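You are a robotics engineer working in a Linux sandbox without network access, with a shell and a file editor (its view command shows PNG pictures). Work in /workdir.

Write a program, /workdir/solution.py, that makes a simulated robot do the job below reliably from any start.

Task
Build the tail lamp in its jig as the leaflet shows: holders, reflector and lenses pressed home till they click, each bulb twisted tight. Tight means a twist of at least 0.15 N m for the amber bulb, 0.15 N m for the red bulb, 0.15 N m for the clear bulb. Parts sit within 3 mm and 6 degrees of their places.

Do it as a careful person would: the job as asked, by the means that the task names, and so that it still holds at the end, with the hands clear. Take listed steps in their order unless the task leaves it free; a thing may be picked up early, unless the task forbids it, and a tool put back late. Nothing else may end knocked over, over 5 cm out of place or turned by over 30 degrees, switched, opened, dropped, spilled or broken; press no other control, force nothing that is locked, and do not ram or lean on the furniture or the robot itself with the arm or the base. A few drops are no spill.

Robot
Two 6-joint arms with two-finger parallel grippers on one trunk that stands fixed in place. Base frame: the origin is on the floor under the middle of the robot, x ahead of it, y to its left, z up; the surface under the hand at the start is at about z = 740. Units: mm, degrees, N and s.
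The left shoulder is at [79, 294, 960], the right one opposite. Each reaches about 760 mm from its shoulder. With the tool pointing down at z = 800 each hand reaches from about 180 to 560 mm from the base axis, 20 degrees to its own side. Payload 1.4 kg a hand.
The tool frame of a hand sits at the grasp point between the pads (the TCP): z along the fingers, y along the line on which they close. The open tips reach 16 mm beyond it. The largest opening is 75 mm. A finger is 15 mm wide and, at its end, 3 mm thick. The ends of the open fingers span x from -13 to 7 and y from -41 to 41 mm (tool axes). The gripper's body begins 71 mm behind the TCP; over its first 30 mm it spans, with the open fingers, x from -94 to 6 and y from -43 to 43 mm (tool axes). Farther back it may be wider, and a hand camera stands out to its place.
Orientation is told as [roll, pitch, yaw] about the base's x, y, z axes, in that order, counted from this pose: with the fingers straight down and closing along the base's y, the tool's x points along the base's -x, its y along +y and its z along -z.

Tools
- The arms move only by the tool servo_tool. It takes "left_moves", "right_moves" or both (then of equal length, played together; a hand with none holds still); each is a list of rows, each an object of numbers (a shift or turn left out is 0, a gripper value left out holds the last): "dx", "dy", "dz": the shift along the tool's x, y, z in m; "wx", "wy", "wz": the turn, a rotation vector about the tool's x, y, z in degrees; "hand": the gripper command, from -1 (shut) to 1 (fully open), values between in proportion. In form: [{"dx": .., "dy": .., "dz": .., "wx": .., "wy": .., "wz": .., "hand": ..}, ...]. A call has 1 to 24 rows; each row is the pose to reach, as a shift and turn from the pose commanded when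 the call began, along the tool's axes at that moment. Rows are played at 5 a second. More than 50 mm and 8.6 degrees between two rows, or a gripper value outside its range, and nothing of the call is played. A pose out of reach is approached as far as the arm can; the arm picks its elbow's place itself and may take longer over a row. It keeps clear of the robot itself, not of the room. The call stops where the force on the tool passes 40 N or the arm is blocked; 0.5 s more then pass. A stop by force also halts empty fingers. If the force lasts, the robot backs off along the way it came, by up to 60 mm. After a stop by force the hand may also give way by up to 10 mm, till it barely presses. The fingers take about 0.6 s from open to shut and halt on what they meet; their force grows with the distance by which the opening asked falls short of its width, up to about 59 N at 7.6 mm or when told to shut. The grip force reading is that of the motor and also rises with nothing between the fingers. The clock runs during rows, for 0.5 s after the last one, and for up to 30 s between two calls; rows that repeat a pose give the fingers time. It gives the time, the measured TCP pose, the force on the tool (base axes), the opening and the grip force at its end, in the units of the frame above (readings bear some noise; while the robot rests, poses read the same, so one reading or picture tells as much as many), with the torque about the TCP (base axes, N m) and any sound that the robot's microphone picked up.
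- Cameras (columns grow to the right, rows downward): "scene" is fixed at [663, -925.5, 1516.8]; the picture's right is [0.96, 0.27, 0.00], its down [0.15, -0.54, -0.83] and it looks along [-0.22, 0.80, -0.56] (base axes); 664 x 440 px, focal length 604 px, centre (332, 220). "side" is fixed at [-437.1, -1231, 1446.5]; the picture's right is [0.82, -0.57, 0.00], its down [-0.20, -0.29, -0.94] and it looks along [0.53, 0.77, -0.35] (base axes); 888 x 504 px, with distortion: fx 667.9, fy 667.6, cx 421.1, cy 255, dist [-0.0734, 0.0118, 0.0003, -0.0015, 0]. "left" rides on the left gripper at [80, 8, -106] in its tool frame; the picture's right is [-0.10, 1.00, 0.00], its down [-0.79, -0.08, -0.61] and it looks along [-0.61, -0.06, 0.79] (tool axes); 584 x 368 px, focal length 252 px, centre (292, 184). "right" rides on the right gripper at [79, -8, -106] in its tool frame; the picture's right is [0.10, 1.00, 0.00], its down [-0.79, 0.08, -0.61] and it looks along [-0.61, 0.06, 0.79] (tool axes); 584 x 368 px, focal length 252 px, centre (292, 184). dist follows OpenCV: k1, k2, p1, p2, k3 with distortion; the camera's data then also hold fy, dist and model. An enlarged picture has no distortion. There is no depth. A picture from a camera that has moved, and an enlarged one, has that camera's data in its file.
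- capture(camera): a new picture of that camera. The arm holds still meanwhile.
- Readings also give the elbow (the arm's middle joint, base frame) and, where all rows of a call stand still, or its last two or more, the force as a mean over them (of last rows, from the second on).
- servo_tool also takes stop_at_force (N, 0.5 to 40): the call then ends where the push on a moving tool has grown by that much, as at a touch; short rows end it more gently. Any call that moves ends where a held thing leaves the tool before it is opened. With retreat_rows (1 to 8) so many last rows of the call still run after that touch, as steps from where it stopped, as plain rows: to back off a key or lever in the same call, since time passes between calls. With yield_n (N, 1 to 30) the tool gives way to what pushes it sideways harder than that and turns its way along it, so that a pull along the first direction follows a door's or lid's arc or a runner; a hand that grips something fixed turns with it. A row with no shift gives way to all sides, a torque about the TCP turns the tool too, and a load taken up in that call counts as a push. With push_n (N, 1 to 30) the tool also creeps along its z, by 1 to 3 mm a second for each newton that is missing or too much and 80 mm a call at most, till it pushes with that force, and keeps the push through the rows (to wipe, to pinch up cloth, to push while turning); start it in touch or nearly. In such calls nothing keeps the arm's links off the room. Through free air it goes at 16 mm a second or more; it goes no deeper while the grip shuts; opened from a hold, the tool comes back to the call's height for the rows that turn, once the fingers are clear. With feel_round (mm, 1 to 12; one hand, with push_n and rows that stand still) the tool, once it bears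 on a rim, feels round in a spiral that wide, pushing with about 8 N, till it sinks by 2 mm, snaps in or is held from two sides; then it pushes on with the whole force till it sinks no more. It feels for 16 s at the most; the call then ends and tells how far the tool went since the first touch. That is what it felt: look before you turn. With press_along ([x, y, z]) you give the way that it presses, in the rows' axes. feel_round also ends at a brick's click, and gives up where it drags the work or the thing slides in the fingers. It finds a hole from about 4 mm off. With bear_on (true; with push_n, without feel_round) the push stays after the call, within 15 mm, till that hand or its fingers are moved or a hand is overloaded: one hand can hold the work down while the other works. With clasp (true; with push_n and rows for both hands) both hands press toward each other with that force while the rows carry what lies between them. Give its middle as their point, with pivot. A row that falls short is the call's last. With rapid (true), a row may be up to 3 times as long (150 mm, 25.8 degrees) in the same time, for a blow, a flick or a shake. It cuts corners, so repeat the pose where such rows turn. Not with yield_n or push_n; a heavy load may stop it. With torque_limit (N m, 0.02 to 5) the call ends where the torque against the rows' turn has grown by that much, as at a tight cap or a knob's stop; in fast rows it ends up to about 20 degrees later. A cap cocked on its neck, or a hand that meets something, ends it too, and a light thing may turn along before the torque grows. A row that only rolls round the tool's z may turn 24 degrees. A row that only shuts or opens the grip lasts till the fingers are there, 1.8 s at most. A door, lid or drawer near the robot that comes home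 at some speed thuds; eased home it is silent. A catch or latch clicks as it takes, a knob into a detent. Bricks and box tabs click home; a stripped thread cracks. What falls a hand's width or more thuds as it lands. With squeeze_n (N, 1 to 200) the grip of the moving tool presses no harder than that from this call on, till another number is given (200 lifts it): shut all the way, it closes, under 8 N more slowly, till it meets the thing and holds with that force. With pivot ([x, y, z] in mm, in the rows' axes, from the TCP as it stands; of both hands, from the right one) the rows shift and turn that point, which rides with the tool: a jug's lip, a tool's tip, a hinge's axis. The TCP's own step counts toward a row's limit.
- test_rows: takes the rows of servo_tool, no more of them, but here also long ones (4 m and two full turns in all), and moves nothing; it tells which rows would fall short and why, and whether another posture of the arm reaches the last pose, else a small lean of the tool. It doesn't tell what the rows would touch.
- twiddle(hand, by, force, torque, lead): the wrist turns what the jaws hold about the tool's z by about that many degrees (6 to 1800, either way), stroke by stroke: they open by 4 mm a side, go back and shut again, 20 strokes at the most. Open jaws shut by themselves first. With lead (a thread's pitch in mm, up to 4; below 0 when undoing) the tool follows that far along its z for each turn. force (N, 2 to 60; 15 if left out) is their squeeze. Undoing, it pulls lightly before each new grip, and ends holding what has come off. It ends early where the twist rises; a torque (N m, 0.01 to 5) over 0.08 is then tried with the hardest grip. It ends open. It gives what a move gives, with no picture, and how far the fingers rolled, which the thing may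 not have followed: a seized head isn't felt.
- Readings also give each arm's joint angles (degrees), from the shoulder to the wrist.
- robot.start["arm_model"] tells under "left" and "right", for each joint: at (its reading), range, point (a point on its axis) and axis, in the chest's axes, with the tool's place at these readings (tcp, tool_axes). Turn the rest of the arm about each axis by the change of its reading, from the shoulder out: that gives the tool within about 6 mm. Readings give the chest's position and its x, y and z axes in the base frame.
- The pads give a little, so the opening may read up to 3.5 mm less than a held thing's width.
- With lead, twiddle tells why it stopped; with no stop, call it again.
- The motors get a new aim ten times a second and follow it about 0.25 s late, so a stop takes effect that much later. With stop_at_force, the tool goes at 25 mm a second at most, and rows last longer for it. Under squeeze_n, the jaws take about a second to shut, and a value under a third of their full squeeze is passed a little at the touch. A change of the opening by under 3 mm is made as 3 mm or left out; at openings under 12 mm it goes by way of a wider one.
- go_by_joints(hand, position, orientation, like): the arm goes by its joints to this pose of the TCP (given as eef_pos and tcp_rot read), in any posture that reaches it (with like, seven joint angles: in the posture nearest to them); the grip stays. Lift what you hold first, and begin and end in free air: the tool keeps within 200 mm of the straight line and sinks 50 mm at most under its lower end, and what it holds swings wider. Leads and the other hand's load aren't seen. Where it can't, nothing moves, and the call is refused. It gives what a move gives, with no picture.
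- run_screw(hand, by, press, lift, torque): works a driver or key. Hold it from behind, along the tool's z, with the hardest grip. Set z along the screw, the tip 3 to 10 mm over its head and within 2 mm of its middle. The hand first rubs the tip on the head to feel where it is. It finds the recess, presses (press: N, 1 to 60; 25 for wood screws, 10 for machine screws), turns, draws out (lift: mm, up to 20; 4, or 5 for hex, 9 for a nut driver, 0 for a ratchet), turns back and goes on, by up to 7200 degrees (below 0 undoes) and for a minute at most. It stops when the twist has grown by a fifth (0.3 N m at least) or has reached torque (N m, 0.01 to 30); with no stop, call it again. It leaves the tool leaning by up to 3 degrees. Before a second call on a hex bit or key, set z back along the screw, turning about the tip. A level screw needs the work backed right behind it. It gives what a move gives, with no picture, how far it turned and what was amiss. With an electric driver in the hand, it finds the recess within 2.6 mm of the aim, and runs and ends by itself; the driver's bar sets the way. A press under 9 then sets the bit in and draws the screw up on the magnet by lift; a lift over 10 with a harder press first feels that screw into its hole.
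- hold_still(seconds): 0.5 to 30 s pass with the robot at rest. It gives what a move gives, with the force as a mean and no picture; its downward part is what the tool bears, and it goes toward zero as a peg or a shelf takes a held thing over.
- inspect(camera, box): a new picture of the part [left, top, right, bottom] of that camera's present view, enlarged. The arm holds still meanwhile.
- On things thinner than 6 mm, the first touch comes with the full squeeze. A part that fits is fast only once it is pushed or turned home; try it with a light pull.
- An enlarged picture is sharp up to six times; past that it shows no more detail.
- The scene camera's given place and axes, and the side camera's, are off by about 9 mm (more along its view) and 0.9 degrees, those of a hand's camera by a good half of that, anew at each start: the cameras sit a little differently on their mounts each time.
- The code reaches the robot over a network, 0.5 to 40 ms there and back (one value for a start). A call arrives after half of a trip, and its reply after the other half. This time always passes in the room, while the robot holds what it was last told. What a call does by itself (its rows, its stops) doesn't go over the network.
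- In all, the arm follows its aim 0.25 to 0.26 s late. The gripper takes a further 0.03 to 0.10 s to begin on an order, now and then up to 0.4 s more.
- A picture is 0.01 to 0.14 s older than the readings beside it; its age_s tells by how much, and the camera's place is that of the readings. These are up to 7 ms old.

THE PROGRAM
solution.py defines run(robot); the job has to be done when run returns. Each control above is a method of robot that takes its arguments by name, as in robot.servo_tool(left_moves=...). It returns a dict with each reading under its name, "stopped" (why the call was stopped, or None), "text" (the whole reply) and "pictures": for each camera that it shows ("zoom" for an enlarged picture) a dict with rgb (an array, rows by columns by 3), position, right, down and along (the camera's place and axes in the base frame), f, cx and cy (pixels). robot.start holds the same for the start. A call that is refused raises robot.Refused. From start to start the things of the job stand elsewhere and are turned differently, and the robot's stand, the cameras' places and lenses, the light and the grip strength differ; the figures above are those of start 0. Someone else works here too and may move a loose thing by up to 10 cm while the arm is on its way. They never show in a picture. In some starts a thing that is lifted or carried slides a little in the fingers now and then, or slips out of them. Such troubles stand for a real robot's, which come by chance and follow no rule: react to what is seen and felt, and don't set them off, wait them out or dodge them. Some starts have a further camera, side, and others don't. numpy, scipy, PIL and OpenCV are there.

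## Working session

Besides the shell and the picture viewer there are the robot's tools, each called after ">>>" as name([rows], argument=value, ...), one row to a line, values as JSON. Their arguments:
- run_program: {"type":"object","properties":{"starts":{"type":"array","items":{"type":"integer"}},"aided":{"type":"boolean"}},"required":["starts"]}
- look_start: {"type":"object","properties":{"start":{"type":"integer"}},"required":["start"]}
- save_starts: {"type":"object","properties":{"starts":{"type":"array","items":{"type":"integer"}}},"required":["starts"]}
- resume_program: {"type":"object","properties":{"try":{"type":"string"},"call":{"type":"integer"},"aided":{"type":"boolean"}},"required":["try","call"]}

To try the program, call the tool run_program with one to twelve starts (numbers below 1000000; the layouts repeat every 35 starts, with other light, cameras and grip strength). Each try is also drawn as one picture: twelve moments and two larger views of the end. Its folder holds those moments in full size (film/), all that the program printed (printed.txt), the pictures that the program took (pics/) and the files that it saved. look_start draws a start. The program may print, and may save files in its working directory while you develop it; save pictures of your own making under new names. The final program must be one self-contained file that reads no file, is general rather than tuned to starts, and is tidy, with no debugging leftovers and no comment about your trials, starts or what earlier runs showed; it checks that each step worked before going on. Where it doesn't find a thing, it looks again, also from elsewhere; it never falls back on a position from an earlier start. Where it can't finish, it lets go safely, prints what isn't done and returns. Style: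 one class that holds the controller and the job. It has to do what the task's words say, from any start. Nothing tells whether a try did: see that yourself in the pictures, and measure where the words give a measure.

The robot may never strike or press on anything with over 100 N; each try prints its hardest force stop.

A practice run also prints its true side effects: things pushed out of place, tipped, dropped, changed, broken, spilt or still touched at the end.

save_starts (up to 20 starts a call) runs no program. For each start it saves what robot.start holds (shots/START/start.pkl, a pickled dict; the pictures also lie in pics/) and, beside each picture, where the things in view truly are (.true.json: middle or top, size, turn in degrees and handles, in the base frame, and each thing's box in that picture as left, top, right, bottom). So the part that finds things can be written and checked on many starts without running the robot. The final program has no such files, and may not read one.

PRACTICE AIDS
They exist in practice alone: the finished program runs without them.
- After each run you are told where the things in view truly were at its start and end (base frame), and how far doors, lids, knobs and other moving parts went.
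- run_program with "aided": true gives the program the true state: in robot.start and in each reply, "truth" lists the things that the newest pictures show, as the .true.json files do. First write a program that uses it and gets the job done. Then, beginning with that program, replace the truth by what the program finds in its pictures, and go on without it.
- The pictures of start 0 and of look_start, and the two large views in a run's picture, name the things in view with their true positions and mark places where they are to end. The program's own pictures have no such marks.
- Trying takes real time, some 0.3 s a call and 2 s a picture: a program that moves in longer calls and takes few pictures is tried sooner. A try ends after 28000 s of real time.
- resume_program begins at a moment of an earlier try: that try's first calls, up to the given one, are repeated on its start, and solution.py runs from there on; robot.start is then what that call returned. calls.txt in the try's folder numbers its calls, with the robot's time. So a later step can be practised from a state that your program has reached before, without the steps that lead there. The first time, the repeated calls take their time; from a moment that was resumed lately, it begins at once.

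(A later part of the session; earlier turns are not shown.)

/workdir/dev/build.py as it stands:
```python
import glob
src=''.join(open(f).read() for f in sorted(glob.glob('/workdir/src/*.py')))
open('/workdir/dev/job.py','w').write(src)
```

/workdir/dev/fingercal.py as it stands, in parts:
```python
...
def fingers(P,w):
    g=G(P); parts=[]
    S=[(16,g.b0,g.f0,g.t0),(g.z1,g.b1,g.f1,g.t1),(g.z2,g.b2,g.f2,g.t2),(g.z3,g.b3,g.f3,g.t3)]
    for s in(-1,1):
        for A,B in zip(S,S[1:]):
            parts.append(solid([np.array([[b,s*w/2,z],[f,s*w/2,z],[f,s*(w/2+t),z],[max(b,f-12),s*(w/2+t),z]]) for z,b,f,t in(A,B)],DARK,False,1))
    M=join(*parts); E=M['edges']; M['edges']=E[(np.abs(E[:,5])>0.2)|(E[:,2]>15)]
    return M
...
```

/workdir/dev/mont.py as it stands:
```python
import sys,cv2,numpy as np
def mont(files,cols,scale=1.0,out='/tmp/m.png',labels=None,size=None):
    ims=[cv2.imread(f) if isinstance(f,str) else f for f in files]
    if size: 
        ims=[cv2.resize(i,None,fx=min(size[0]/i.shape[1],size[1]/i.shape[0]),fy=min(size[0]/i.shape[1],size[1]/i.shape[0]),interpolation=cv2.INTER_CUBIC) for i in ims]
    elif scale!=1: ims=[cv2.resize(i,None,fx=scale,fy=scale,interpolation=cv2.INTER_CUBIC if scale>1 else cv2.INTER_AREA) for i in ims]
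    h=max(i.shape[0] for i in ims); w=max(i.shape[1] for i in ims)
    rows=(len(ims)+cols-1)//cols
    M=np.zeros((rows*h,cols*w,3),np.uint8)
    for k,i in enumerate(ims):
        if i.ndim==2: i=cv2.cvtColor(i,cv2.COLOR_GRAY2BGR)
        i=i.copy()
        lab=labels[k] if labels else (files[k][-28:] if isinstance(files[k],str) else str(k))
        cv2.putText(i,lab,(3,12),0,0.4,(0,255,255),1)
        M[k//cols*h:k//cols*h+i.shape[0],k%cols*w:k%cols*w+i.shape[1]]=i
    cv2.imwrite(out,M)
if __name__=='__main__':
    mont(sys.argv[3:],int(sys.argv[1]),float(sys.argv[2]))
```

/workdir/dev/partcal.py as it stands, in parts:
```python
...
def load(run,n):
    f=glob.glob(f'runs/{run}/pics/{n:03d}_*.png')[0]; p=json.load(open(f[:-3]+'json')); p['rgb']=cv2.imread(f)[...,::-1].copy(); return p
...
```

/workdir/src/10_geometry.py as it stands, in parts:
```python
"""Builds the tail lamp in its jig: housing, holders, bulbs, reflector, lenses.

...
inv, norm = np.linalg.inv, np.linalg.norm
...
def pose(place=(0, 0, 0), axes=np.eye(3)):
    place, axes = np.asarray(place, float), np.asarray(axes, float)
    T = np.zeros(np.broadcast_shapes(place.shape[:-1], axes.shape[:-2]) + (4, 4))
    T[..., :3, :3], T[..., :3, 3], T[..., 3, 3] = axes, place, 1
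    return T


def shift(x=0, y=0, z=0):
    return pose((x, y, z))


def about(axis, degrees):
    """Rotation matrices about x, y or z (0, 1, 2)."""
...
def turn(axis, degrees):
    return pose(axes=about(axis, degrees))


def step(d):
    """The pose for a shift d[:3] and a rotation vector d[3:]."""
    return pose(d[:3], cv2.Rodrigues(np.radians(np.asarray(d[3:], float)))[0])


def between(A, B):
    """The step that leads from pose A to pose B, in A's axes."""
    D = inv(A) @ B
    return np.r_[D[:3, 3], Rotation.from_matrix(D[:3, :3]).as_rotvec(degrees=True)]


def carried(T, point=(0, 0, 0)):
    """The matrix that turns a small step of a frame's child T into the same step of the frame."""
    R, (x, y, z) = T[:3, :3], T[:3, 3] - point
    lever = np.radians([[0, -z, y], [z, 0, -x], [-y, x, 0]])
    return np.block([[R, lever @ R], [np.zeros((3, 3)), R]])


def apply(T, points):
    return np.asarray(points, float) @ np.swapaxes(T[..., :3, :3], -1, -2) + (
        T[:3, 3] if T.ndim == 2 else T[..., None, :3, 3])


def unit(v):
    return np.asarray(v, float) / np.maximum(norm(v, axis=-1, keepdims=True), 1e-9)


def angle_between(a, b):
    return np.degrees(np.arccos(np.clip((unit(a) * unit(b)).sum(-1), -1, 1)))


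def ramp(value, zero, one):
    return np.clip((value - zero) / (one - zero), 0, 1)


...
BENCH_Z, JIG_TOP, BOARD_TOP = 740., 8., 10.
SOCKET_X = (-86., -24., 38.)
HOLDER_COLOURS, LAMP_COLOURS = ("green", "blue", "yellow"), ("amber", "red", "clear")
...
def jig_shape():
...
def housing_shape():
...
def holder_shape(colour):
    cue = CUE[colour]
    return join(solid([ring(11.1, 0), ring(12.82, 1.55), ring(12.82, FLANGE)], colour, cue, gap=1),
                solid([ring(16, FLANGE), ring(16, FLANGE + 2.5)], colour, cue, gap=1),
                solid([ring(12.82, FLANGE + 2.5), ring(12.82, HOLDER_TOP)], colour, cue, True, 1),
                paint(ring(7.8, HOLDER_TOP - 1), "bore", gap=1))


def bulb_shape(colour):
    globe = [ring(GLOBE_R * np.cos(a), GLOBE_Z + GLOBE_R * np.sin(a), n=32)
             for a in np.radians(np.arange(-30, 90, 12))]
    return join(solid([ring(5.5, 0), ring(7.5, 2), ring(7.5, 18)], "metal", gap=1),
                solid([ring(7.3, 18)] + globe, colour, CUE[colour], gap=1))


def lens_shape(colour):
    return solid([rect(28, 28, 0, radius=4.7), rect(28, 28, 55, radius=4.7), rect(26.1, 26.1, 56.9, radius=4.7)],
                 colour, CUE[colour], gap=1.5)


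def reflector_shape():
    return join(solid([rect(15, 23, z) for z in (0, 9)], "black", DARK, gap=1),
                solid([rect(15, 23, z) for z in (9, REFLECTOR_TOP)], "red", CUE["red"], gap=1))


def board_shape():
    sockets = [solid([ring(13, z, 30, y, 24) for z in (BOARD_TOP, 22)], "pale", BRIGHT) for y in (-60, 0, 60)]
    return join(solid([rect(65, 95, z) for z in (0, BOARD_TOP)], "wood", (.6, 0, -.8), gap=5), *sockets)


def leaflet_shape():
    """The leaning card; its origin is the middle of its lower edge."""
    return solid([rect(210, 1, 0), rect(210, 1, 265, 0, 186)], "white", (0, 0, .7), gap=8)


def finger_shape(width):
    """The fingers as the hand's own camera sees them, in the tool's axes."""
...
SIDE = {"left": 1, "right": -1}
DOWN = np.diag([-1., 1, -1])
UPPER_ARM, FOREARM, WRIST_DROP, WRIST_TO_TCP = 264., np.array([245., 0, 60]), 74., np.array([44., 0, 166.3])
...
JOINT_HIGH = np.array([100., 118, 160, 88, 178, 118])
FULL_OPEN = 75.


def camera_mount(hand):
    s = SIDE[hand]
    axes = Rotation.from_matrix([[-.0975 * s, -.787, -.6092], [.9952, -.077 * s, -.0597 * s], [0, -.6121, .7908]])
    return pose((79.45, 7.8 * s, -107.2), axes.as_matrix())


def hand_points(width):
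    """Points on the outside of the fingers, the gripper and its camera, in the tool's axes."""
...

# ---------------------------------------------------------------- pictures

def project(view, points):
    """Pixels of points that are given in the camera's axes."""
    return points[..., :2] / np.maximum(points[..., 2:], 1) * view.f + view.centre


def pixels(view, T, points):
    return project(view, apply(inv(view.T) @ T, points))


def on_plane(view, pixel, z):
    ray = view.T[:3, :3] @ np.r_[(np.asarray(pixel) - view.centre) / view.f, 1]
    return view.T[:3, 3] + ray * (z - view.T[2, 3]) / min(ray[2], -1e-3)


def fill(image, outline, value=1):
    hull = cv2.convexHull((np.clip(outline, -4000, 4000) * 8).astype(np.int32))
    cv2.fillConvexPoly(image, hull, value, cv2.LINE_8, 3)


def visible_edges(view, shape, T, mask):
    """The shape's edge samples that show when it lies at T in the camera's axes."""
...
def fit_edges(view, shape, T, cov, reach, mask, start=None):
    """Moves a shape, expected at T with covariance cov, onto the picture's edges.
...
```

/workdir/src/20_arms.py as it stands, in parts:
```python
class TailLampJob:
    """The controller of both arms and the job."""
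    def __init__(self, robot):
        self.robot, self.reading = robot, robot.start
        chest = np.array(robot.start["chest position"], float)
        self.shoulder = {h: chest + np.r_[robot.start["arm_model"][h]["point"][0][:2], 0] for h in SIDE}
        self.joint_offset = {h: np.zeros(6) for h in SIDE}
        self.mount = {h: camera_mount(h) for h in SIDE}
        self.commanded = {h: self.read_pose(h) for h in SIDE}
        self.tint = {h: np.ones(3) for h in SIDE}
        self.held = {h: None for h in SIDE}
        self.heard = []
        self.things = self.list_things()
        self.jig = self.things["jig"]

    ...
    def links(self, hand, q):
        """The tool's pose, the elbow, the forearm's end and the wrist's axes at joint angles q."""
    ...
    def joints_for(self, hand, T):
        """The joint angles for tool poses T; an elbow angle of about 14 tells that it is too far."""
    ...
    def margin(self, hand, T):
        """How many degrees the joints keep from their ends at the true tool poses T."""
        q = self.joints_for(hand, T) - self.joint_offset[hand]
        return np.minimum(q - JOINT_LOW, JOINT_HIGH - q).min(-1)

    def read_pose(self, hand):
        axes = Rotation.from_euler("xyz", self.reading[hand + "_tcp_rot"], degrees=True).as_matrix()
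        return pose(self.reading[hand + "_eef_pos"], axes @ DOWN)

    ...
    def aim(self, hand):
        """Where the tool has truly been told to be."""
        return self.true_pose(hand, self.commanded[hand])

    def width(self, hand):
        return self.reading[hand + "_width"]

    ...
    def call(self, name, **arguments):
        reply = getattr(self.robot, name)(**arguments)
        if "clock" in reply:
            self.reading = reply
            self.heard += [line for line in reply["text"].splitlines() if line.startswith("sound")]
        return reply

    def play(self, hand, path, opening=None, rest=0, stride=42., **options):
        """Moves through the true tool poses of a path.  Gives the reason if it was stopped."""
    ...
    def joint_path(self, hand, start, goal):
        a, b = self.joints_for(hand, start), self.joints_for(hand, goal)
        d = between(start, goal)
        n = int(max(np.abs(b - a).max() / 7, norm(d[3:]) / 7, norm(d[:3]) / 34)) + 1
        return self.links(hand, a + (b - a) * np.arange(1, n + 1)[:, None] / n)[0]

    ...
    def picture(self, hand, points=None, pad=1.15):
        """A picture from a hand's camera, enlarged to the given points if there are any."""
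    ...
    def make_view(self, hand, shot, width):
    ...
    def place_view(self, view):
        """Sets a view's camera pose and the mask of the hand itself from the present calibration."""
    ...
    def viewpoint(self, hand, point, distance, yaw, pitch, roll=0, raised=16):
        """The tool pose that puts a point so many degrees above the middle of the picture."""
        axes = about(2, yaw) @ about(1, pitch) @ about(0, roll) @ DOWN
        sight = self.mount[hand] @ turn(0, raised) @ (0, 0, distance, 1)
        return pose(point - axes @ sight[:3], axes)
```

View /tmp/m.png

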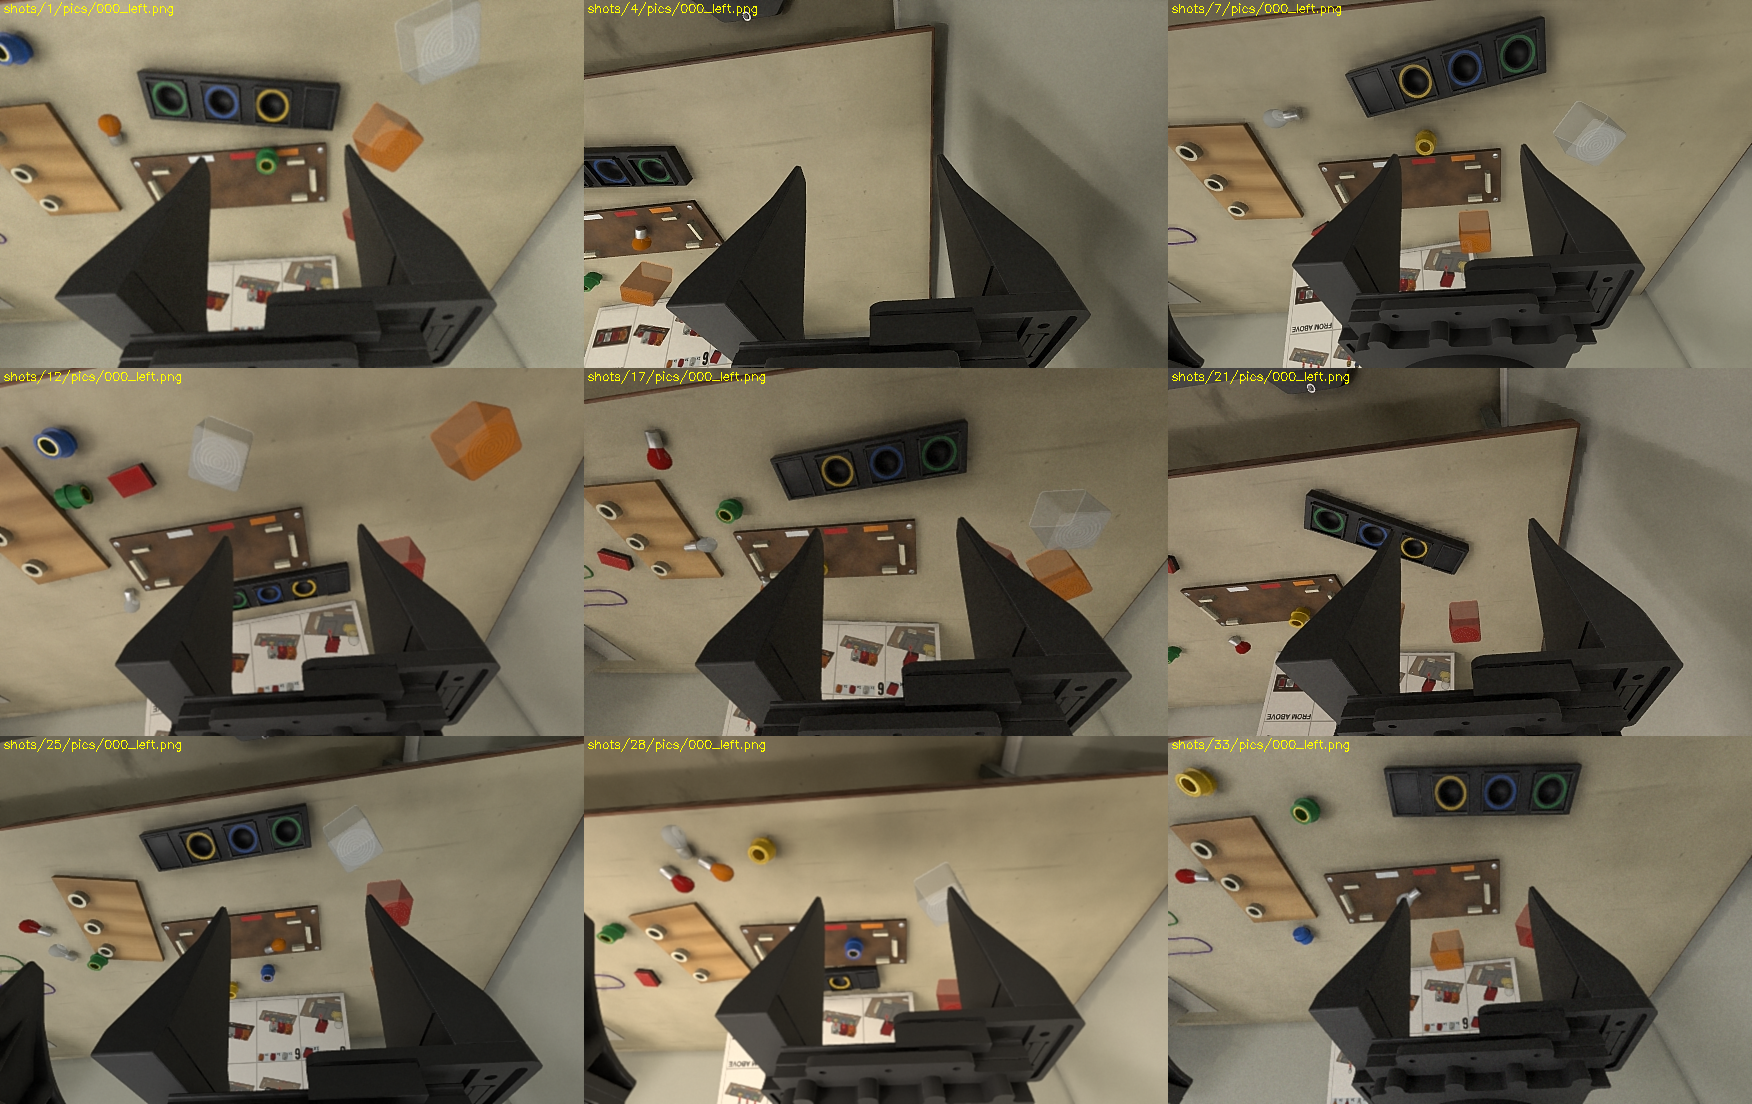

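```bash
cd /workdir; cat > src/15_things.py <<'E'


# ---------------------------------------------------------------- colours and things

# Ranges of log(red / green), log(blue / green) and log(brightness), all against the bench top.
COLOURS = {
    "brown": ((.12, .7), (-.45, .15), (-2.2, -.45)),
    "black": ((-.3, .12), (-.05, .6), (-4, -.7)),
    "wood": ((.1, .5), (-.65, -.14), (-.6, .4)),
    "white": ((-.15, .05), (.07, .4), (-.15, 1)),
    "pale": ((-.15, .15), (-.15, .3), (-.4, 1)),
    "green": ((-2, -.3), (-1, .25), (-2.5, .5)),
    "blue": ((-2, -.15), (.45, 2), (-2.5, .5)),
    "yellow": ((-.05, .3), (-2.5, -.6), (-1.8, .6)),
    "amber": ((.28, .9), (-2.5, -.35), (-1.3, .6)),
    "red": ((.35, 3), (-.2, .6), (-2, .5)),
    "clear": ((-.2, .04), (.08, .45), (-.7, 1)),
    "metal": ((-.2, .15), (.03, .45), (-1.5, 1)),
}


def make_thing(kind, colour, shape, symmetry, tilts=(0,)):
    """symmetry tells in how many turns about its z it looks the same; 0 stands for round."""
    corners = np.vstack([body.corners for body in shape.solids])
    middle = (corners.min(0) + corners.max(0)) / 2
    rests = []
    for tilt in tilts:
        T = turn(1, tilt) @ shift(*-middle)
        rests.append(shift(z=-apply(T, corners)[:, 2].min()) @ T)
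    return Record(kind=kind, colour=colour, shape=shape, symmetry=symmetry, rests=rests, corners=corners,
                  middle=middle, radius=norm(corners - middle, axis=1).max(), T=None, home=False)


def list_things():
    things = {"jig": make_thing("jig", "brown", jig_shape(), 1),
              "leaflet": make_thing("leaflet", "white", leaflet_shape(), 1),
              "board": make_thing("board", "wood", board_shape(), 1),
              "housing": make_thing("housing", "black", housing_shape(), 1)}
    for colour in LAMP_COLOURS:
        things[colour + " lens"] = make_thing("lens", colour, lens_shape(colour), 4)
    for colour in HOLDER_COLOURS:
        things[colour + " holder"] = make_thing("holder", colour, holder_shape(colour), 0, (0, 101.6, 88, 180))
    things["reflector"] = make_thing("reflector", "red", reflector_shape(), 2)
    for colour in LAMP_COLOURS:
        things[colour + " bulb"] = make_thing("bulb", colour, bulb_shape(colour), 0, (81,))
    for name, thing in things.items():
        thing.name = name
    return things


def middle_of(thing):
    return apply(thing.T, thing.middle)


def painted(view, thing, T):
    """For each of a thing's colours, the pixels that would show it."""
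    labels, names, eye = np.zeros(view.size[::-1], np.uint8), [None], apply(inv(T), view.T[:3, 3])
    patches = [p for p in thing.shape.patches
               if p.colour in COLOURS and (hasattr(p, "planes") or eye[2] > p.corners[0, 2])]
    to_camera = inv(view.T) @ T
    for patch in sorted(patches, key=lambda p: round(p.corners.mean(0) @ T[2, :3], 2)):
        if patch.colour not in names:
            names.append(patch.colour)
        fill(labels, project(view, apply(to_camera, patch.corners)), names.index(patch.colour))
    return {name: labels == k for k, name in enumerate(names) if name}


def grown(mask, by):
    return cv2.dilate(mask.astype(np.uint8), np.ones((2 * by + 1, 2 * by + 1), np.uint8)) > 0
E
cat > src/30_sight.py <<'E'

    # ------------------------------------------------------------ finding things

    def colour_map(self, view, colour):
        """How surely each pixel has a colour, from 0 to 1."""
        if not view.colours:
            log = np.log((view.smooth + 5) / self.tint[view.hand]).astype(np.float32)
            view.colours[None] = (log[..., 0] - log[..., 1], log[..., 2] - log[..., 1], log.mean(2))
        if colour not in view.colours:
            inside = [np.minimum(value - low, high - value) / soft + .5
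                      for value, (low, high), soft in zip(view.colours[None], COLOURS[colour], (.08, .08, .25))]
            view.colours[colour] = np.clip(np.minimum.reduce(inside), 0, 1)
        return view.colours[colour]

    def balance(self, view):
        """Takes the bench top's colour from a picture that shows mostly the bench."""
        seen = view.smooth[~view.mask] + 5
        seen = seen[seen.sum(1) > np.percentile(seen.sum(1), 35)]
        self.tint[view.hand] = np.median(seen, axis=0)
        view.colours.clear()

    def known(self, *but):
        return [t for t in self.things.values()
                if t.T is not None and all(t is not other for other in but + tuple(self.held.values()))]

    def support(self, thing, spot):
        """The height of what a thing at this spot stands on."""
        height = BENCH_Z
        if thing.kind not in ("jig", "board", "leaflet"):
            for other in self.known(thing):
                if other.kind in ("jig", "board", "housing"):
                    base = other.shape.solids[0].corners
                    if (np.abs(apply(inv(other.T), np.r_[spot[:2], other.T[2, 3]])[:2]) < base.max(0)[:2]).all():
                        height = max(height, apply(other.T, base)[:, 2].max())
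        return height

    def blind(self, view, thing):
        """The pixels that tell nothing about a thing: the hand, other things and all but the bench."""
        out = view.mask.copy()
        if thing is not self.jig:
            bench = np.zeros(out.shape, np.uint8)
            tiles = apply(inv(view.T) @ self.jig.T, [(x, y, z) for x in np.linspace(*BENCH_X, 25) for y in
                                                     np.linspace(*BENCH_Y, 25) for z in (-JIG_TOP, 30)])
            if (tiles[:, 2] > 20).any():
                fill(bench, project(view, tiles[tiles[:, 2] > 20]))
            out |= bench == 0
        for other in self.known(thing):
            if (apply(inv(view.T), middle_of(other))[2] < 40 or
                    other.kind == "leaflet" and apply(inv(view.T) @ other.T, other.corners)[:, 2].min() < 20):
                continue
            for colour, area in painted(view, other, other.T).items():
                if colour not in ("brown", "wood", "black") or colour == thing.colour:
                    out |= grown(area, int(1.5 + view.f / 250))
        return out

    def blobs(self, view, thing, blind):
        """Patches of a thing's colour as (promise, pixel), the likeliest first."""
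        found = ((self.colour_map(view, thing.colour) > .5) & ~blind).astype(np.uint8)
        found = cv2.morphologyEx(found, cv2.MORPH_OPEN, np.ones((3, 3), np.uint8))
        found = cv2.morphologyEx(found, cv2.MORPH_CLOSE, np.ones((5, 5), np.uint8))
        _, _, stats, centres = cv2.connectedComponentsWithStats(found)
        out = []
        for k in np.argsort(-stats[1:, cv2.CC_STAT_AREA])[:10] + 1:
            spot = on_plane(view, centres[k], BENCH_Z + thing.rests[0][2, 3] + thing.middle[2])
            outline = pixels(view, shift(*spot[:2], BENCH_Z) @ thing.rests[0], thing.corners)
            ratio = stats[k, cv2.CC_STAT_AREA] / max(cv2.contourArea(cv2.convexHull(outline.astype(np.float32))), 1)
            distance = norm(spot - view.T[:3, 3])
            if ratio > .1 and distance < 900:
                out.append((min(ratio / .7, 1, 1.5 / ratio) / (distance + 300), centres[k]))
        return sorted(out, key=lambda blob: -blob[0])

    def match(self, view, thing, pixel, blind, count=3):
        """The few resting poses near a pixel that cover a thing's colours best."""
        height = apply(thing.rests[0], thing.middle)[2]
        floor = self.support(thing, on_plane(view, pixel, BENCH_Z + 5 + height))
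        spot = on_plane(view, pixel, floor + height)
        scale = 24 * apply(inv(view.T), spot)[2] / (thing.radius * view.f)
        warp = np.c_[scale * np.eye(2), 56 - scale * np.asarray(pixel)]
        small = Record(T=view.T, f=view.f * scale, centre=(view.centre - pixel) * scale + 38, size=np.array([76, 76]))
        evidence, tried = {}, []
        for colour in {p.colour for p in thing.shape.patches} & set(COLOURS):
            vote = ((2 * self.colour_map(view, colour) - .9) * ~blind).astype(np.float32)
            evidence[colour] = cv2.warpAffine(cv2.GaussianBlur(vote, (0, 0), max(.4 / scale, .3)), warp, (112, 112))
        for r, rest in enumerate(thing.rests):
            upright = abs(rest[2, 2]) > .9
            span = 360 if not upright else 360 / thing.symmetry if thing.symmetry else 1
            for yaw in np.arange(0, span, 15 if thing.radius < 60 else 6):
                T = shift(*spot[:2], floor) @ turn(2, yaw) @ rest
                score = sum(cv2.matchTemplate(evidence[colour], area.astype(np.float32), cv2.TM_CCORR)
                            for colour, area in painted(small, thing, T).items())
                _, best, _, corner = cv2.minMaxLoc(score)
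                moved = on_plane(view, pixel + (np.array(corner) - 18) / scale, spot[2])
                tried.append((best, shift(*(moved - spot)) @ T))
        chosen = []
        for _, T in sorted(tried, key=lambda entry: -entry[0]):
            if len(chosen) < count and all(self.apart(thing, T, other)[1] > 35 for other in chosen):
                chosen.append(T)
        return chosen

    @staticmethod
    def apart(thing, A, B):
        """The distance and the angle between two poses of a thing, but for turns that don't show."""
        distance = norm(apply(A, thing.middle) - apply(B, thing.middle))
        if not thing.symmetry:
            return distance, angle_between(A[:3, 2], B[:3, 2])
        return distance, min(norm(between(A @ turn(2, 360 * k / thing.symmetry), B)[3:])
                             for k in range(thing.symmetry))

    @staticmethod
    def spread(thing, T, across, up, tilt, yaw):
        """The covariance of a thing's pose from deviations of its middle in the base's axes."""
        J = carried(pose(thing.middle, T[:3, :3].T))
        return J @ np.diag(np.square([across, across, up, tilt, tilt, yaw])) @ J.T

    def agreement(self, view, thing, T, blind):
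        """How well the colours agree with a thing at T, from 0 to 1, and how much of it shows."""
        areas = painted(view, thing, T)
        whole = np.logical_or.reduce(list(areas.values()))
        outline = pixels(view, T, thing.corners).astype(np.float32)
        size = max(cv2.contourArea(cv2.convexHull(outline)), whole.sum(), 1)
        rim = grown(whole, int(np.sqrt(size) / 7) + 2) & ~grown(whole, 1) & ~blind
        right = sum(self.colour_map(view, colour)[area & ~blind].sum() for colour, area in areas.items())
        shown = (whole & ~blind).sum()
        return right / (shown + self.colour_map(view, thing.colour)[rim].sum() + 1), shown / size

    def settle(self, view, thing, T, blind, slack=1.):
        """Fits a thing that rests at about T and rates the result."""
        depth = max(apply(inv(view.T) @ T, thing.middle)[2], 50)
        T = shift(z=self.support(thing, apply(T, thing.middle)) - apply(T, thing.corners)[:, 2].min()) @ T
        fit = fit_edges(view, thing.shape, T, self.spread(thing, T, 15, 1.5 * slack, 1.5 * slack, 15),
                        max(thing.radius / 14, 3.5) * view.f / depth, view.mask)
        if fit:
            fit.colour, fit.shown = self.agreement(view, thing, fit.T, blind)
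            fit.quality, fit.view = fit.colour * fit.found * min(1., fit.shown / .7), view
        return fit

    def find(self, thing, views, near=None, slack=1., tries=4):
        """The best fit of a thing in these views, if need be within 120 mm of a point."""
        blinds = [self.blind(view, thing) for view in views]
        blobs = [(promise, k, pixel) for k, view in enumerate(views)
                 for promise, pixel in self.blobs(view, thing, blinds[k])
                 if near is None or norm(on_plane(view, pixel, near[2]) - near) < 120 + thing.radius]
        fits = [self.settle(views[k], thing, T, blinds[k], slack)
                for _, k, pixel in sorted(blobs, key=lambda blob: -blob[0])[:tries]
                for T in self.match(views[k], thing, pixel, blinds[k])]
        return max(filter(None, fits), key=lambda fit: fit.quality, default=None)

    # ------------------------------------------------------------ calibration

    def sight_fingers(self, view):
        """Notes where the camera sees its own fingers."""
        hand = view.hand
        tool, J = view.T @ inv(camera_mount(hand)), carried(camera_mount(hand))
        cov, nothing = J @ np.diag(np.square(MOUNT_SPREAD)) @ J.T, np.zeros_like(view.mask)
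        starts = [view.T @ shift(x, y, z) @ inv(camera_mount(hand))
                  for x in (-5, 5) for y in (-5, 5) for z in (-10, 0, 10)]
        fits = [fit_edges(view, finger_shape(view.width), tool, cov, view.f / 22, nothing, T) for T in starts]
        fit = max(filter(None, fits), key=lambda fit: fit.found, default=None)
        if fit and fit.found > .5:
            self.note(view, fit, (.6, .6, .6, .5, .5, .5), False)

    def note(self, view, fit, noise, of_jig):
        """Keeps a sighting of the jig or the fingers for the calibration."""
        cov = inv(fit.information + 1e-6 * np.eye(6)) + np.diag(np.square(noise))
        self.sightings.append(Record(hand=view.hand, joints=view.joints, seen=inv(view.T) @ fit.T, of_jig=of_jig,
                                     weight=np.linalg.cholesky(inv(cov)).T))
        self.calibrate()
        self.place_view(view)

    def calibrate(self):
        """Solves for both arms' joint offsets, their cameras' seats and the jig's place."""
        jig = self.jig.T if self.jig.T is not None else np.eye(4)

        def unpack(x):
            for k, hand in enumerate(SIDE):
                self.joint_offset[hand] = x[12 * k:12 * k + 6]
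                self.mount[hand] = camera_mount(hand) @ step(x[12 * k + 6:12 * k + 12])
            return shift(x[24], x[25], BENCH_Z + JIG_TOP) @ turn(2, x[26])

        def misses(x):
            jig, out = unpack(x), [x[:24] / np.tile(np.r_[JOINT_SPREAD, MOUNT_SPREAD], 2), (x[24:] - guess[24:]) / 200]
            for s in self.sightings:
                target = inv(self.links(s.hand, s.joints + self.joint_offset[s.hand])[0]) @ jig if s.of_jig else np.eye(4)
                miss = s.weight @ between(s.seen, inv(self.mount[s.hand]) @ target)
                out.append(miss / (1 + miss @ miss / 40) ** .25)
            return np.concatenate(out)

        guess = np.r_[self.solved, jig[:2, 3], np.degrees(np.arctan2(jig[1, 0], jig[0, 0]))]
        x = least_squares(misses, guess, method="lm", xtol=1e-5, ftol=1e-4).x
        self.solved, jig = x[:24], unpack(x)
        if self.jig.T is not None:
            self.jig.T = jig
E
cat > src/40_room.py <<'E'

    # ------------------------------------------------------------ keeping clear

    def relief(self, *but):
        """A height map of the bench and all that stands on it."""
        heights = np.full(MAP_CELLS, BENCH_Z, np.float32)
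        for thing in self.known(*but):
            for body in thing.shape.solids:
                corners = apply(thing.T, body.corners)
                cells = (corners[:, :2] - MAP_CORNER) / CELL
                area = np.zeros(MAP_CELLS, np.uint8)
                fill(area, cells[:, ::-1] - .5)
                i, j = np.nonzero(area)
                top = corners[:, 2].max()
                if thing.kind == "leaflet":
                    depth = apply(inv(thing.T), np.c_[(np.c_[i, j] + .5) * CELL + MAP_CORNER, i * 0 + BENCH_Z])[:, 1]
                    top = BENCH_Z + (top - BENCH_Z) * ramp(depth, -8, body.corners[:, 1].max() - 8)
                heights[i, j] = np.maximum(heights[i, j], top)
        heights[:int((PLANK_X - MAP_CORNER[0]) / CELL)] = PLANK_TOP
        if self.jig.T is not None:
            heights[:, int((self.jig.T[1, 3] - BENCH_X[0] - MAP_CORNER[1]) / CELL):] = 2000
        return {by: cv2.dilate(heights, cv2.getStructuringElement(cv2.MORPH_ELLIPSE, (by + 1, by + 1)))
                for by in (2, 4, 8, 16)}

    @staticmethod
    def above(heights, points):
        """The least height of each set of points over a height map."""
        cell = np.clip((points[..., :2] - MAP_CORNER) / CELL, 0, np.array(MAP_CELLS) - 1).astype(int)
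        return (points[..., 2] - heights[cell[..., 0], cell[..., 1]]).min(-1)

    def body_room(self, hand, T, width, relief):
        """How far the gripper's body and the wrist stay above the things and off the other arm."""
        points = hand_points(width)
        _, _, end, wrist = self.links(hand, self.joints_for(hand, T))
        centre = T[..., :3, 3] - T[..., :3, :3] @ WRIST_TO_TCP
        balls = np.stack([end, centre, centre - 50 * wrist[..., 0], centre + 55 * wrist[..., 0]], -2)
        balls = (balls[..., None, :] + 42 * np.vstack([np.eye(3), -np.eye(3)])).reshape(T.shape[:-2] + (-1, 3))
        P = np.concatenate([apply(T, points[points[:, 2] < -30]), balls], -2)
        parked = np.maximum(np.maximum(SIDE[hand] * P[..., 1] + 230, P[..., 0] - 400), 940 - P[..., 2]).min(-1)
        return np.minimum(self.above(relief[16], P), parked)

    def path_room(self, hand, T, relief):
        """How far the hand and what it holds stay above the things at the tool poses T."""
        room = np.minimum(self.body_room(hand, T, self.width(hand), relief) - 8,
                          self.above(relief[8], apply(T, hand_points(self.width(hand)))))
        thing = self.held[hand]
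        if thing:
            room = np.minimum(room, self.above(relief[8], apply(T @ thing.grip, thing.shape.edges[::7, :3])))
        return np.minimum(room, 10 * self.margin(hand, T) + 30)

    def travel(self, hand, goal, opening=None, rest=1):
        """Brings the tool to a pose by the lowest way that is clear."""
        other = "right" if hand == "left" else "left"
        if norm(self.aim(other)[:3, 3] - self.parking(other)[:3, 3]) > 60 and norm(goal[:3, 3] - self.parking(hand)[:3, 3]) > 1:
            self.travel(other, self.parking(other), rest=0)
        start, relief, ways = self.aim(hand), self.relief(), []
        for pull in (0, 60, 130):
            for level in (0, 30, 55, 80, 120, 170, 230):
                ends = []
                for T in (start, goal):
                    inward = unit(np.r_[self.shoulder[hand][:2] - T[:2, 3], 0])
                    ends.append(shift(*pull * inward[:2], max(BENCH_Z + level - T[2, 3], pull / 3)) @ T)
                path = np.concatenate([ends[:1], self.joint_path(hand, *ends), [goal]])
                fine = [A @ step(between(A, B) * k / 3) for A, B in zip(path[:-2], path[1:-1]) for k in (0, 1, 2)]
                room = self.path_room(hand, np.array(fine + [path[-2]]), relief).min()
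                ways.append((min(room, 14), -len(ways), path))
                if room >= 14:
                    break
            if room >= 14:
                break
        path = max(ways, key=lambda way: way[:2])[2]
        path = [B for A, B in zip([start, *path], path) if norm(between(A, B)) > .05]
        return self.play(hand, path, opening, rest if path else max(rest, 1))

    def parking(self, hand):
        return pose(self.shoulder[hand] + (175, 30 * SIDE[hand], 35), DOWN)

    def look(self, hand, point, distance, points=None, yaw=None, pitch=0, roll=0, opening=None):
        """Looks at a point from as near the wished side as can be reached."""
        radial = np.degrees(np.arctan2(*(point - self.shoulder[hand])[1::-1]))
        yaw = radial if yaw is None else yaw
        options = [(abs(dy) / 30 + abs(dp) / 15 + dd / 40 + abs(roll - r) / 15,
                    self.viewpoint(hand, point, distance + dd, yaw + dy, pitch + dp, r))
                   for dy in range(-90, 91, 15) for dp in (-30, -15, 0, 15, 30) for dd in (0, 35, 80, 140)
                   for r in {roll, 0}]
        T = np.array([T for _, T in options])
        cost = np.array([c for c, _ in options]) + np.maximum(22 - self.path_room(hand, T, self.relief()), 0)
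        self.travel(hand, T[(cost + 2 * np.maximum(4 - self.margin(hand, T), 0)).argmin()], opening, 2)
        return self.picture(hand, points)
E
cat > src/50_survey.py <<'E'

    # ------------------------------------------------------------ the survey

    def sight_jig(self, view):
        """Fits the jig in a view and takes that into the calibration."""
        sighted = sum(s.of_jig and s.hand == view.hand for s in self.sightings)
        fit = self.find(self.jig, [view], slack=6, tries=2) if sighted < 3 else None
        if sighted >= 3:
            fit = fit_edges(view, self.jig.shape, self.jig.T, self.spread(self.jig, self.jig.T, 6, 6, 2, 2),
                            view.f / 30, view.mask)
        elif fit and fit.quality > .2:
            fit = fit_edges(view, self.jig.shape, fit.T, self.spread(self.jig, fit.T, 15, 15, 6, 6), 5, view.mask)
        if not fit or fit.found < .5 or fit.count < 100:
            return False
        if self.jig.T is None:
            self.jig.T = fit.T
        self.note(view, fit, (.4, .4, .4, .15, .15, .15), True)
        return True

    def get_bearings(self, hand):
        """Calibrates an arm and gives its views of its side of the bench."""
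        s, views = SIDE[hand], []
        for x, y, yaw in ((270, 330, 0), (440, 330, 0), (440, 80, -15), (290, 20, -15)):
            self.travel(hand, pose((x, s * y, 960), about(2, s * yaw) @ DOWN), 0, 2)
            views.append(self.picture(hand))
        self.balance(views[-1])
        self.sight_jig(views[-1])
        for distance, yaw, pitch, roll in ((330, 0, 15, 0), (290, 45, 10, 0), (250, 10, -15, 20),
                                           (240, -10, 20, -20), (290, -50, 0, 0), (210, -10, 0, 0)):
            view = self.look(hand, self.jig.T[:3, 3], distance, None, s * yaw, pitch, s * roll)
            self.sight_jig(view)
            views.append(view)
        return views
E
python3 - <<'E'
import re
p='/workdir/src/10_geometry.py'; s=open(p).read()
s=s.replace('''SOCKET_X = ''','''BENCH_X, BENCH_Y = (-520., 560.), (-228., 425.)
SOCKET_X = ''',1)
s=s.replace('''FULL_OPEN = 75.
''','''JOINT_SPREAD, MOUNT_SPREAD = (1, 1, 1.5, 2.5, 2.5, 2.5), (5, 5, 8, .6, .6, .6)
FULL_OPEN = 75.
PLANK_X, PLANK_TOP = 140., 895.
CELL, MAP_CORNER, MAP_CELLS = 2., np.array([0., -800.]), (520, 800)
''',1)
open(p,'w').write(s)
p='/workdir/src/20_arms.py'; s=open(p).read()
s=s.replace("self.things = self.list_things()","self.sightings, self.solved = [], np.zeros(24)\n        self.things = list_things()")
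s=re.sub(r'    def park\(self, hand\):.*?DOWN\)\)\n\n','',s,flags=re.S)
open(p,'w').write(s)
E
cat > dev/devtools.py <<'E'
import sys,pickle,time,cv2,numpy as np
sys.path.insert(0,'/workdir/dev')
from job import *
from mont import mont
np.set_printoptions(precision=1,suppress=True,linewidth=170)
def overlay(view,items,scale=1,mask=False):
    im=cv2.resize(view.rgb[...,::-1],None,fx=scale,fy=scale,interpolation=cv2.INTER_CUBIC)
    if mask:
        c,_=cv2.findContours(cv2.resize(view.mask.astype(np.uint8),im.shape[1::-1],interpolation=cv2.INTER_NEAREST),cv2.RETR_LIST,cv2.CHAIN_APPROX_NONE); cv2.drawContours(im,c,-1,(255,128,0),1)
    for shape,T in items:
        X,u,n,c=visible_edges(view,shape,inv(view.T)@T,np.zeros_like(view.mask))
        for p in ((u+.5)*scale-.5).round().astype(int):
            if 0<=p[1]<im.shape[0] and 0<=p[0]<im.shape[1]: im[p[1],p[0]]=(255,0,255)
    return im
class Fake:
    def __init__(s,start): s.start=start
def start_of(n): return pickle.load(open(f'/workdir/shots/{n}/start.pkl','rb'))
E
python3 dev/build.py; cat > /tmp/t1.py <<'E'
import sys; sys.path.insert(0,'/workdir/dev')
from devtools import *
ims=[]
for n in range(0,35,3):
    st=start_of(n); j=TailLampJob(Fake(st)); o=[]
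    for h in SIDE:
        v=j.make_view(h,st['pictures'][h],75.); t=time.time(); j.sight_fingers(v)
        o.append((between(camera_mount(h),j.mount[h]),round(time.time()-t,1),np.abs(between(j.read_pose(h)@camera_mount(h),j.links(h,v.joints)[0]@camera_mount(h))).max().round(1)))
        if h=='left': j.balance(v); f=j.find(j.jig,[v],slack=6,tries=2); ims.append(overlay(v,[(finger_shape(75),v.T@inv(j.mount[h]))]+([(j.jig.shape,f.T)] if f else []),1,True))
    print(n,*o,f and np.round([f.quality,f.found,f.colour],2).tolist())
mont(ims,3)
E
python3 /tmp/t1.py
```

```text
0 (array([-4.2,  1.7,  7. ,  0.2, -0.2, -0.1]), 0.2, np.float64(0.7)) (array([ 0.9, -6.5,  2.3,  0.4, -0.1,  0.2]), 0.2, np.float64(0.3)) [0.6, 0.86, 0.7]
3 (array([ 2.5, -1.7, -9.4,  0.2,  0.1, -0.1]), 0.2, np.float64(0.4)) (array([ 3.6, -6.6,  4. ,  0.2,  0.1,  0.2]), 0.2, np.float64(0.4)) [0.64, 0.83, 0.77]
6 (array([ 1.2, -4.3,  4.4,  0.6,  0.2, -0.5]), 0.2, np.float64(0.5)) (array([ 0.9, -0.6,  4.8,  0.1,  0.1,  0.1]), 0.2, np.float64(0.6)) [0.58, 0.76, 0.76]
9 (array([-0.4,  0.5, -9.8,  0.6, -0.1,  0. ]), 0.2, np.float64(0.2)) (array([-2.3, -7.9, 14.5,  0.3, -0.2,  0.1]), 0.3, np.float64(0.4)) [0.68, 0.83, 0.82]
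12 (array([-1.1, -3.5, -2.5,  0.4,  0.1,  0.2]), 0.2, np.float64(0.4)) (array([-2.2,  0.7, -9.4,  0.1, -0.1, -0.2]), 0.2, np.float64(0.4)) [0.65, 0.83, 0.79]
15 (array([-0.4, -2.1,  5.3,  0.3, -0.1, -0.3]), 0.2, np.float64(0.3)) (array([ 1.5, -3.7, -5.1,  0.3,  0. , -0. ]), 0.2, np.float64(0.8)) [0.63, 0.81, 0.78]
18 (array([ 4.8,  3.2, -2.8,  0.1,  0.1, -0. ]), 0.2, np.float64(0.3)) (array([-1.3, -3.3, -1.8,  0.3, -0.2, -0.3]), 0.2, np.float64(0.7)) [0.61, 0.79, 0.77]
21 (array([-2.2, -0.5,  0.5,  0.4,  0.2,  0.1]), 0.2, np.float64(0.3)) (array([ 0.1, -1.1,  3.4,  0.3, -0. , -0.2]), 0.2, np.float64(0.4)) [0.68, 0.84, 0.81]
24 (array([-0.3,  2.1,  0.1,  0.1,  0.2,  0. ]), 0.2, np.float64(0.3)) (array([ 1.2,  1.7, -0.2,  0.6,  0.1,  0.1]), 0.2, np.float64(0.4)) [0.74, 0.91, 0.84]
27 (array([ 0.2,  0.1, -5.1,  0.2, -0.1, -0.1]), 0.2, np.float64(0.6)) (array([ 2.7,  0.8,  8.6,  0.3,  0.2, -0.1]), 0.2, np.float64(0.5)) [0.6, 0.81, 0.74]
30 (array([-0.8, -0.1, 12.6,  0. , -0. , -0.3]), 0.2, np.float64(0.4)) (array([ 2.5, -3.3, -0.4,  0.2,  0. ,  0. ]), 0.2, np.float64(0.8)) [0.46, 0.73, 0.63]
33 (array([ -4.1,   0.5, -11. ,   0.3,  -0.2,   0.1]), 0.2, np.float64(0.5)) (array([-5.4, -3. ,  5.5, -0.1, -0.2,  0.3]), 0.2, np.float64(0.4)) [0.52, 0.7, 0.74]
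```

View /tmp/m.png

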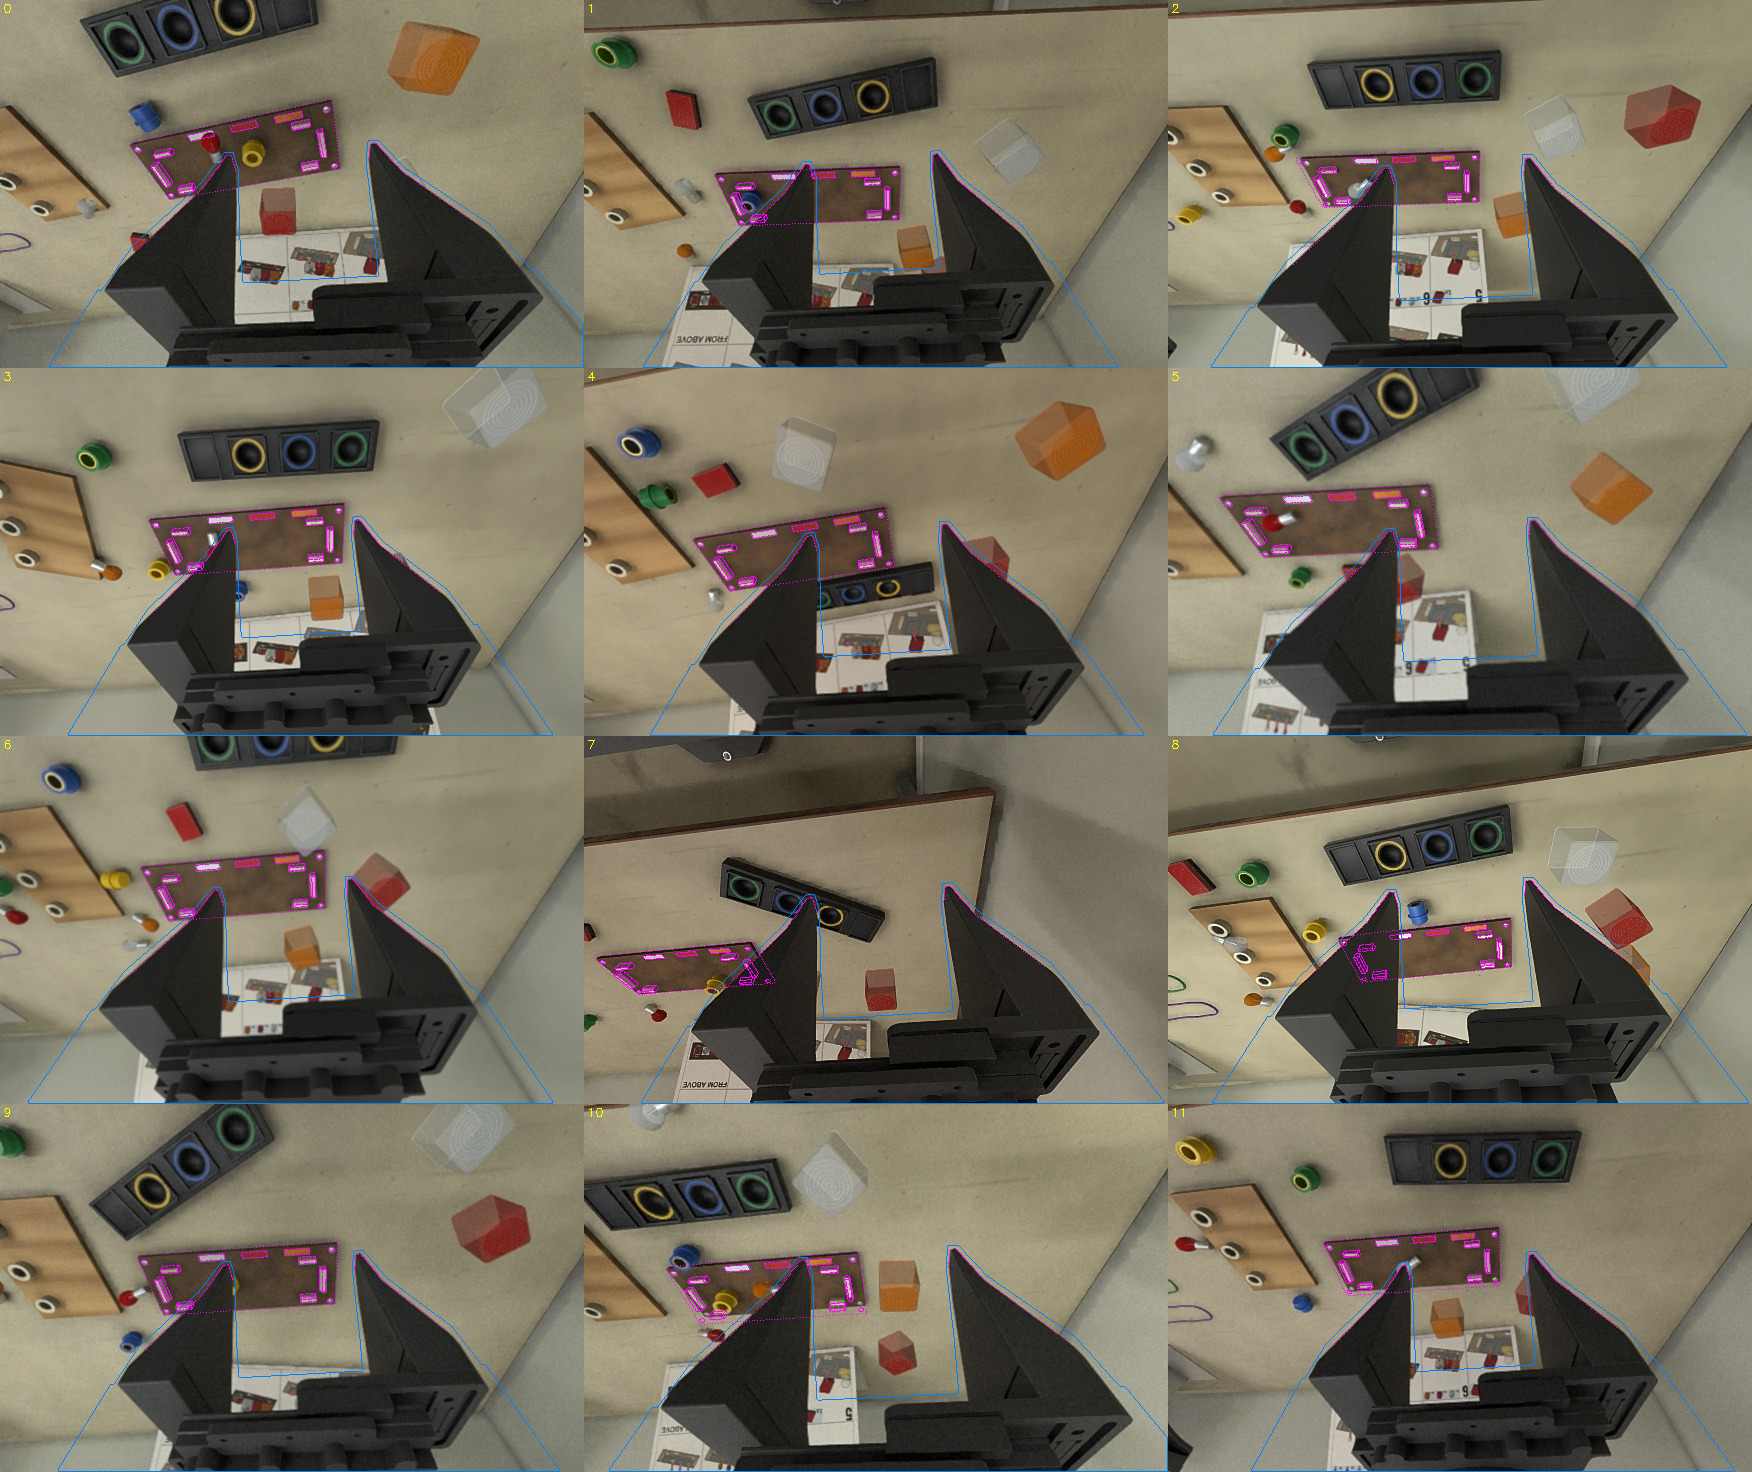

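```bash
cd /workdir; cat > solution.py <<'E'
import sys
sys.path.insert(0,'/workdir/dev')
from devtools import *
def run(robot):
    j=TailLampJob(robot); t0=time.time()
    for h in SIDE: j.sight_fingers(j.make_view(h,robot.start['pictures'][h],j.width(h)))
    truth={}; call=j.call
    def spy(name,**kw):
        r=call(name,**kw)
        for t in r.get('truth') or []: truth[t['name']]=t
        if r.get('stopped'): print('STOP',r['stopped'][:150])
        L=truth.get('tail lamp leaflet')
        if L: j.things['leaflet'].T=shift(*L['centre'][:2],740)@turn(2,L['yaw'])@shift(0,-94)
        return r
    j.call=spy
    views=[v for h in SIDE for v in j.get_bearings(h)]
    print(j.solved.reshape(2,12),j.jig.T[:3,3],len(j.sightings),round(time.time()-t0))
    close=[]
    for n,t in sorted(truth.items(),key=lambda e:e[1].get('centre',[0,0])[1]):
        if any(w in n for w in('holder','bulb','lens','reflector','housing')):
            c=np.array(t['centre']); h='left' if c[1]>0 else 'right'; r=np.linalg.norm(t['size'])/2+12
            close.append((n,j.look(h,c,max(185,r*1.9),c+r*np.vstack([np.eye(3),-np.eye(3)]),opening=75)))
    for v in views+[v for _,v in close]: v.colours={}; v.smooth=None
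    pickle.dump(dict(views=views,close=close,truth=truth,sightings=j.sightings,solved=j.solved,jig=j.jig.T,tint=j.tint,start=robot.start),open('data.pkl','wb'))
    print(round(time.time()-t0),j.reading['clock'])
E
```

```text
(no output)
```

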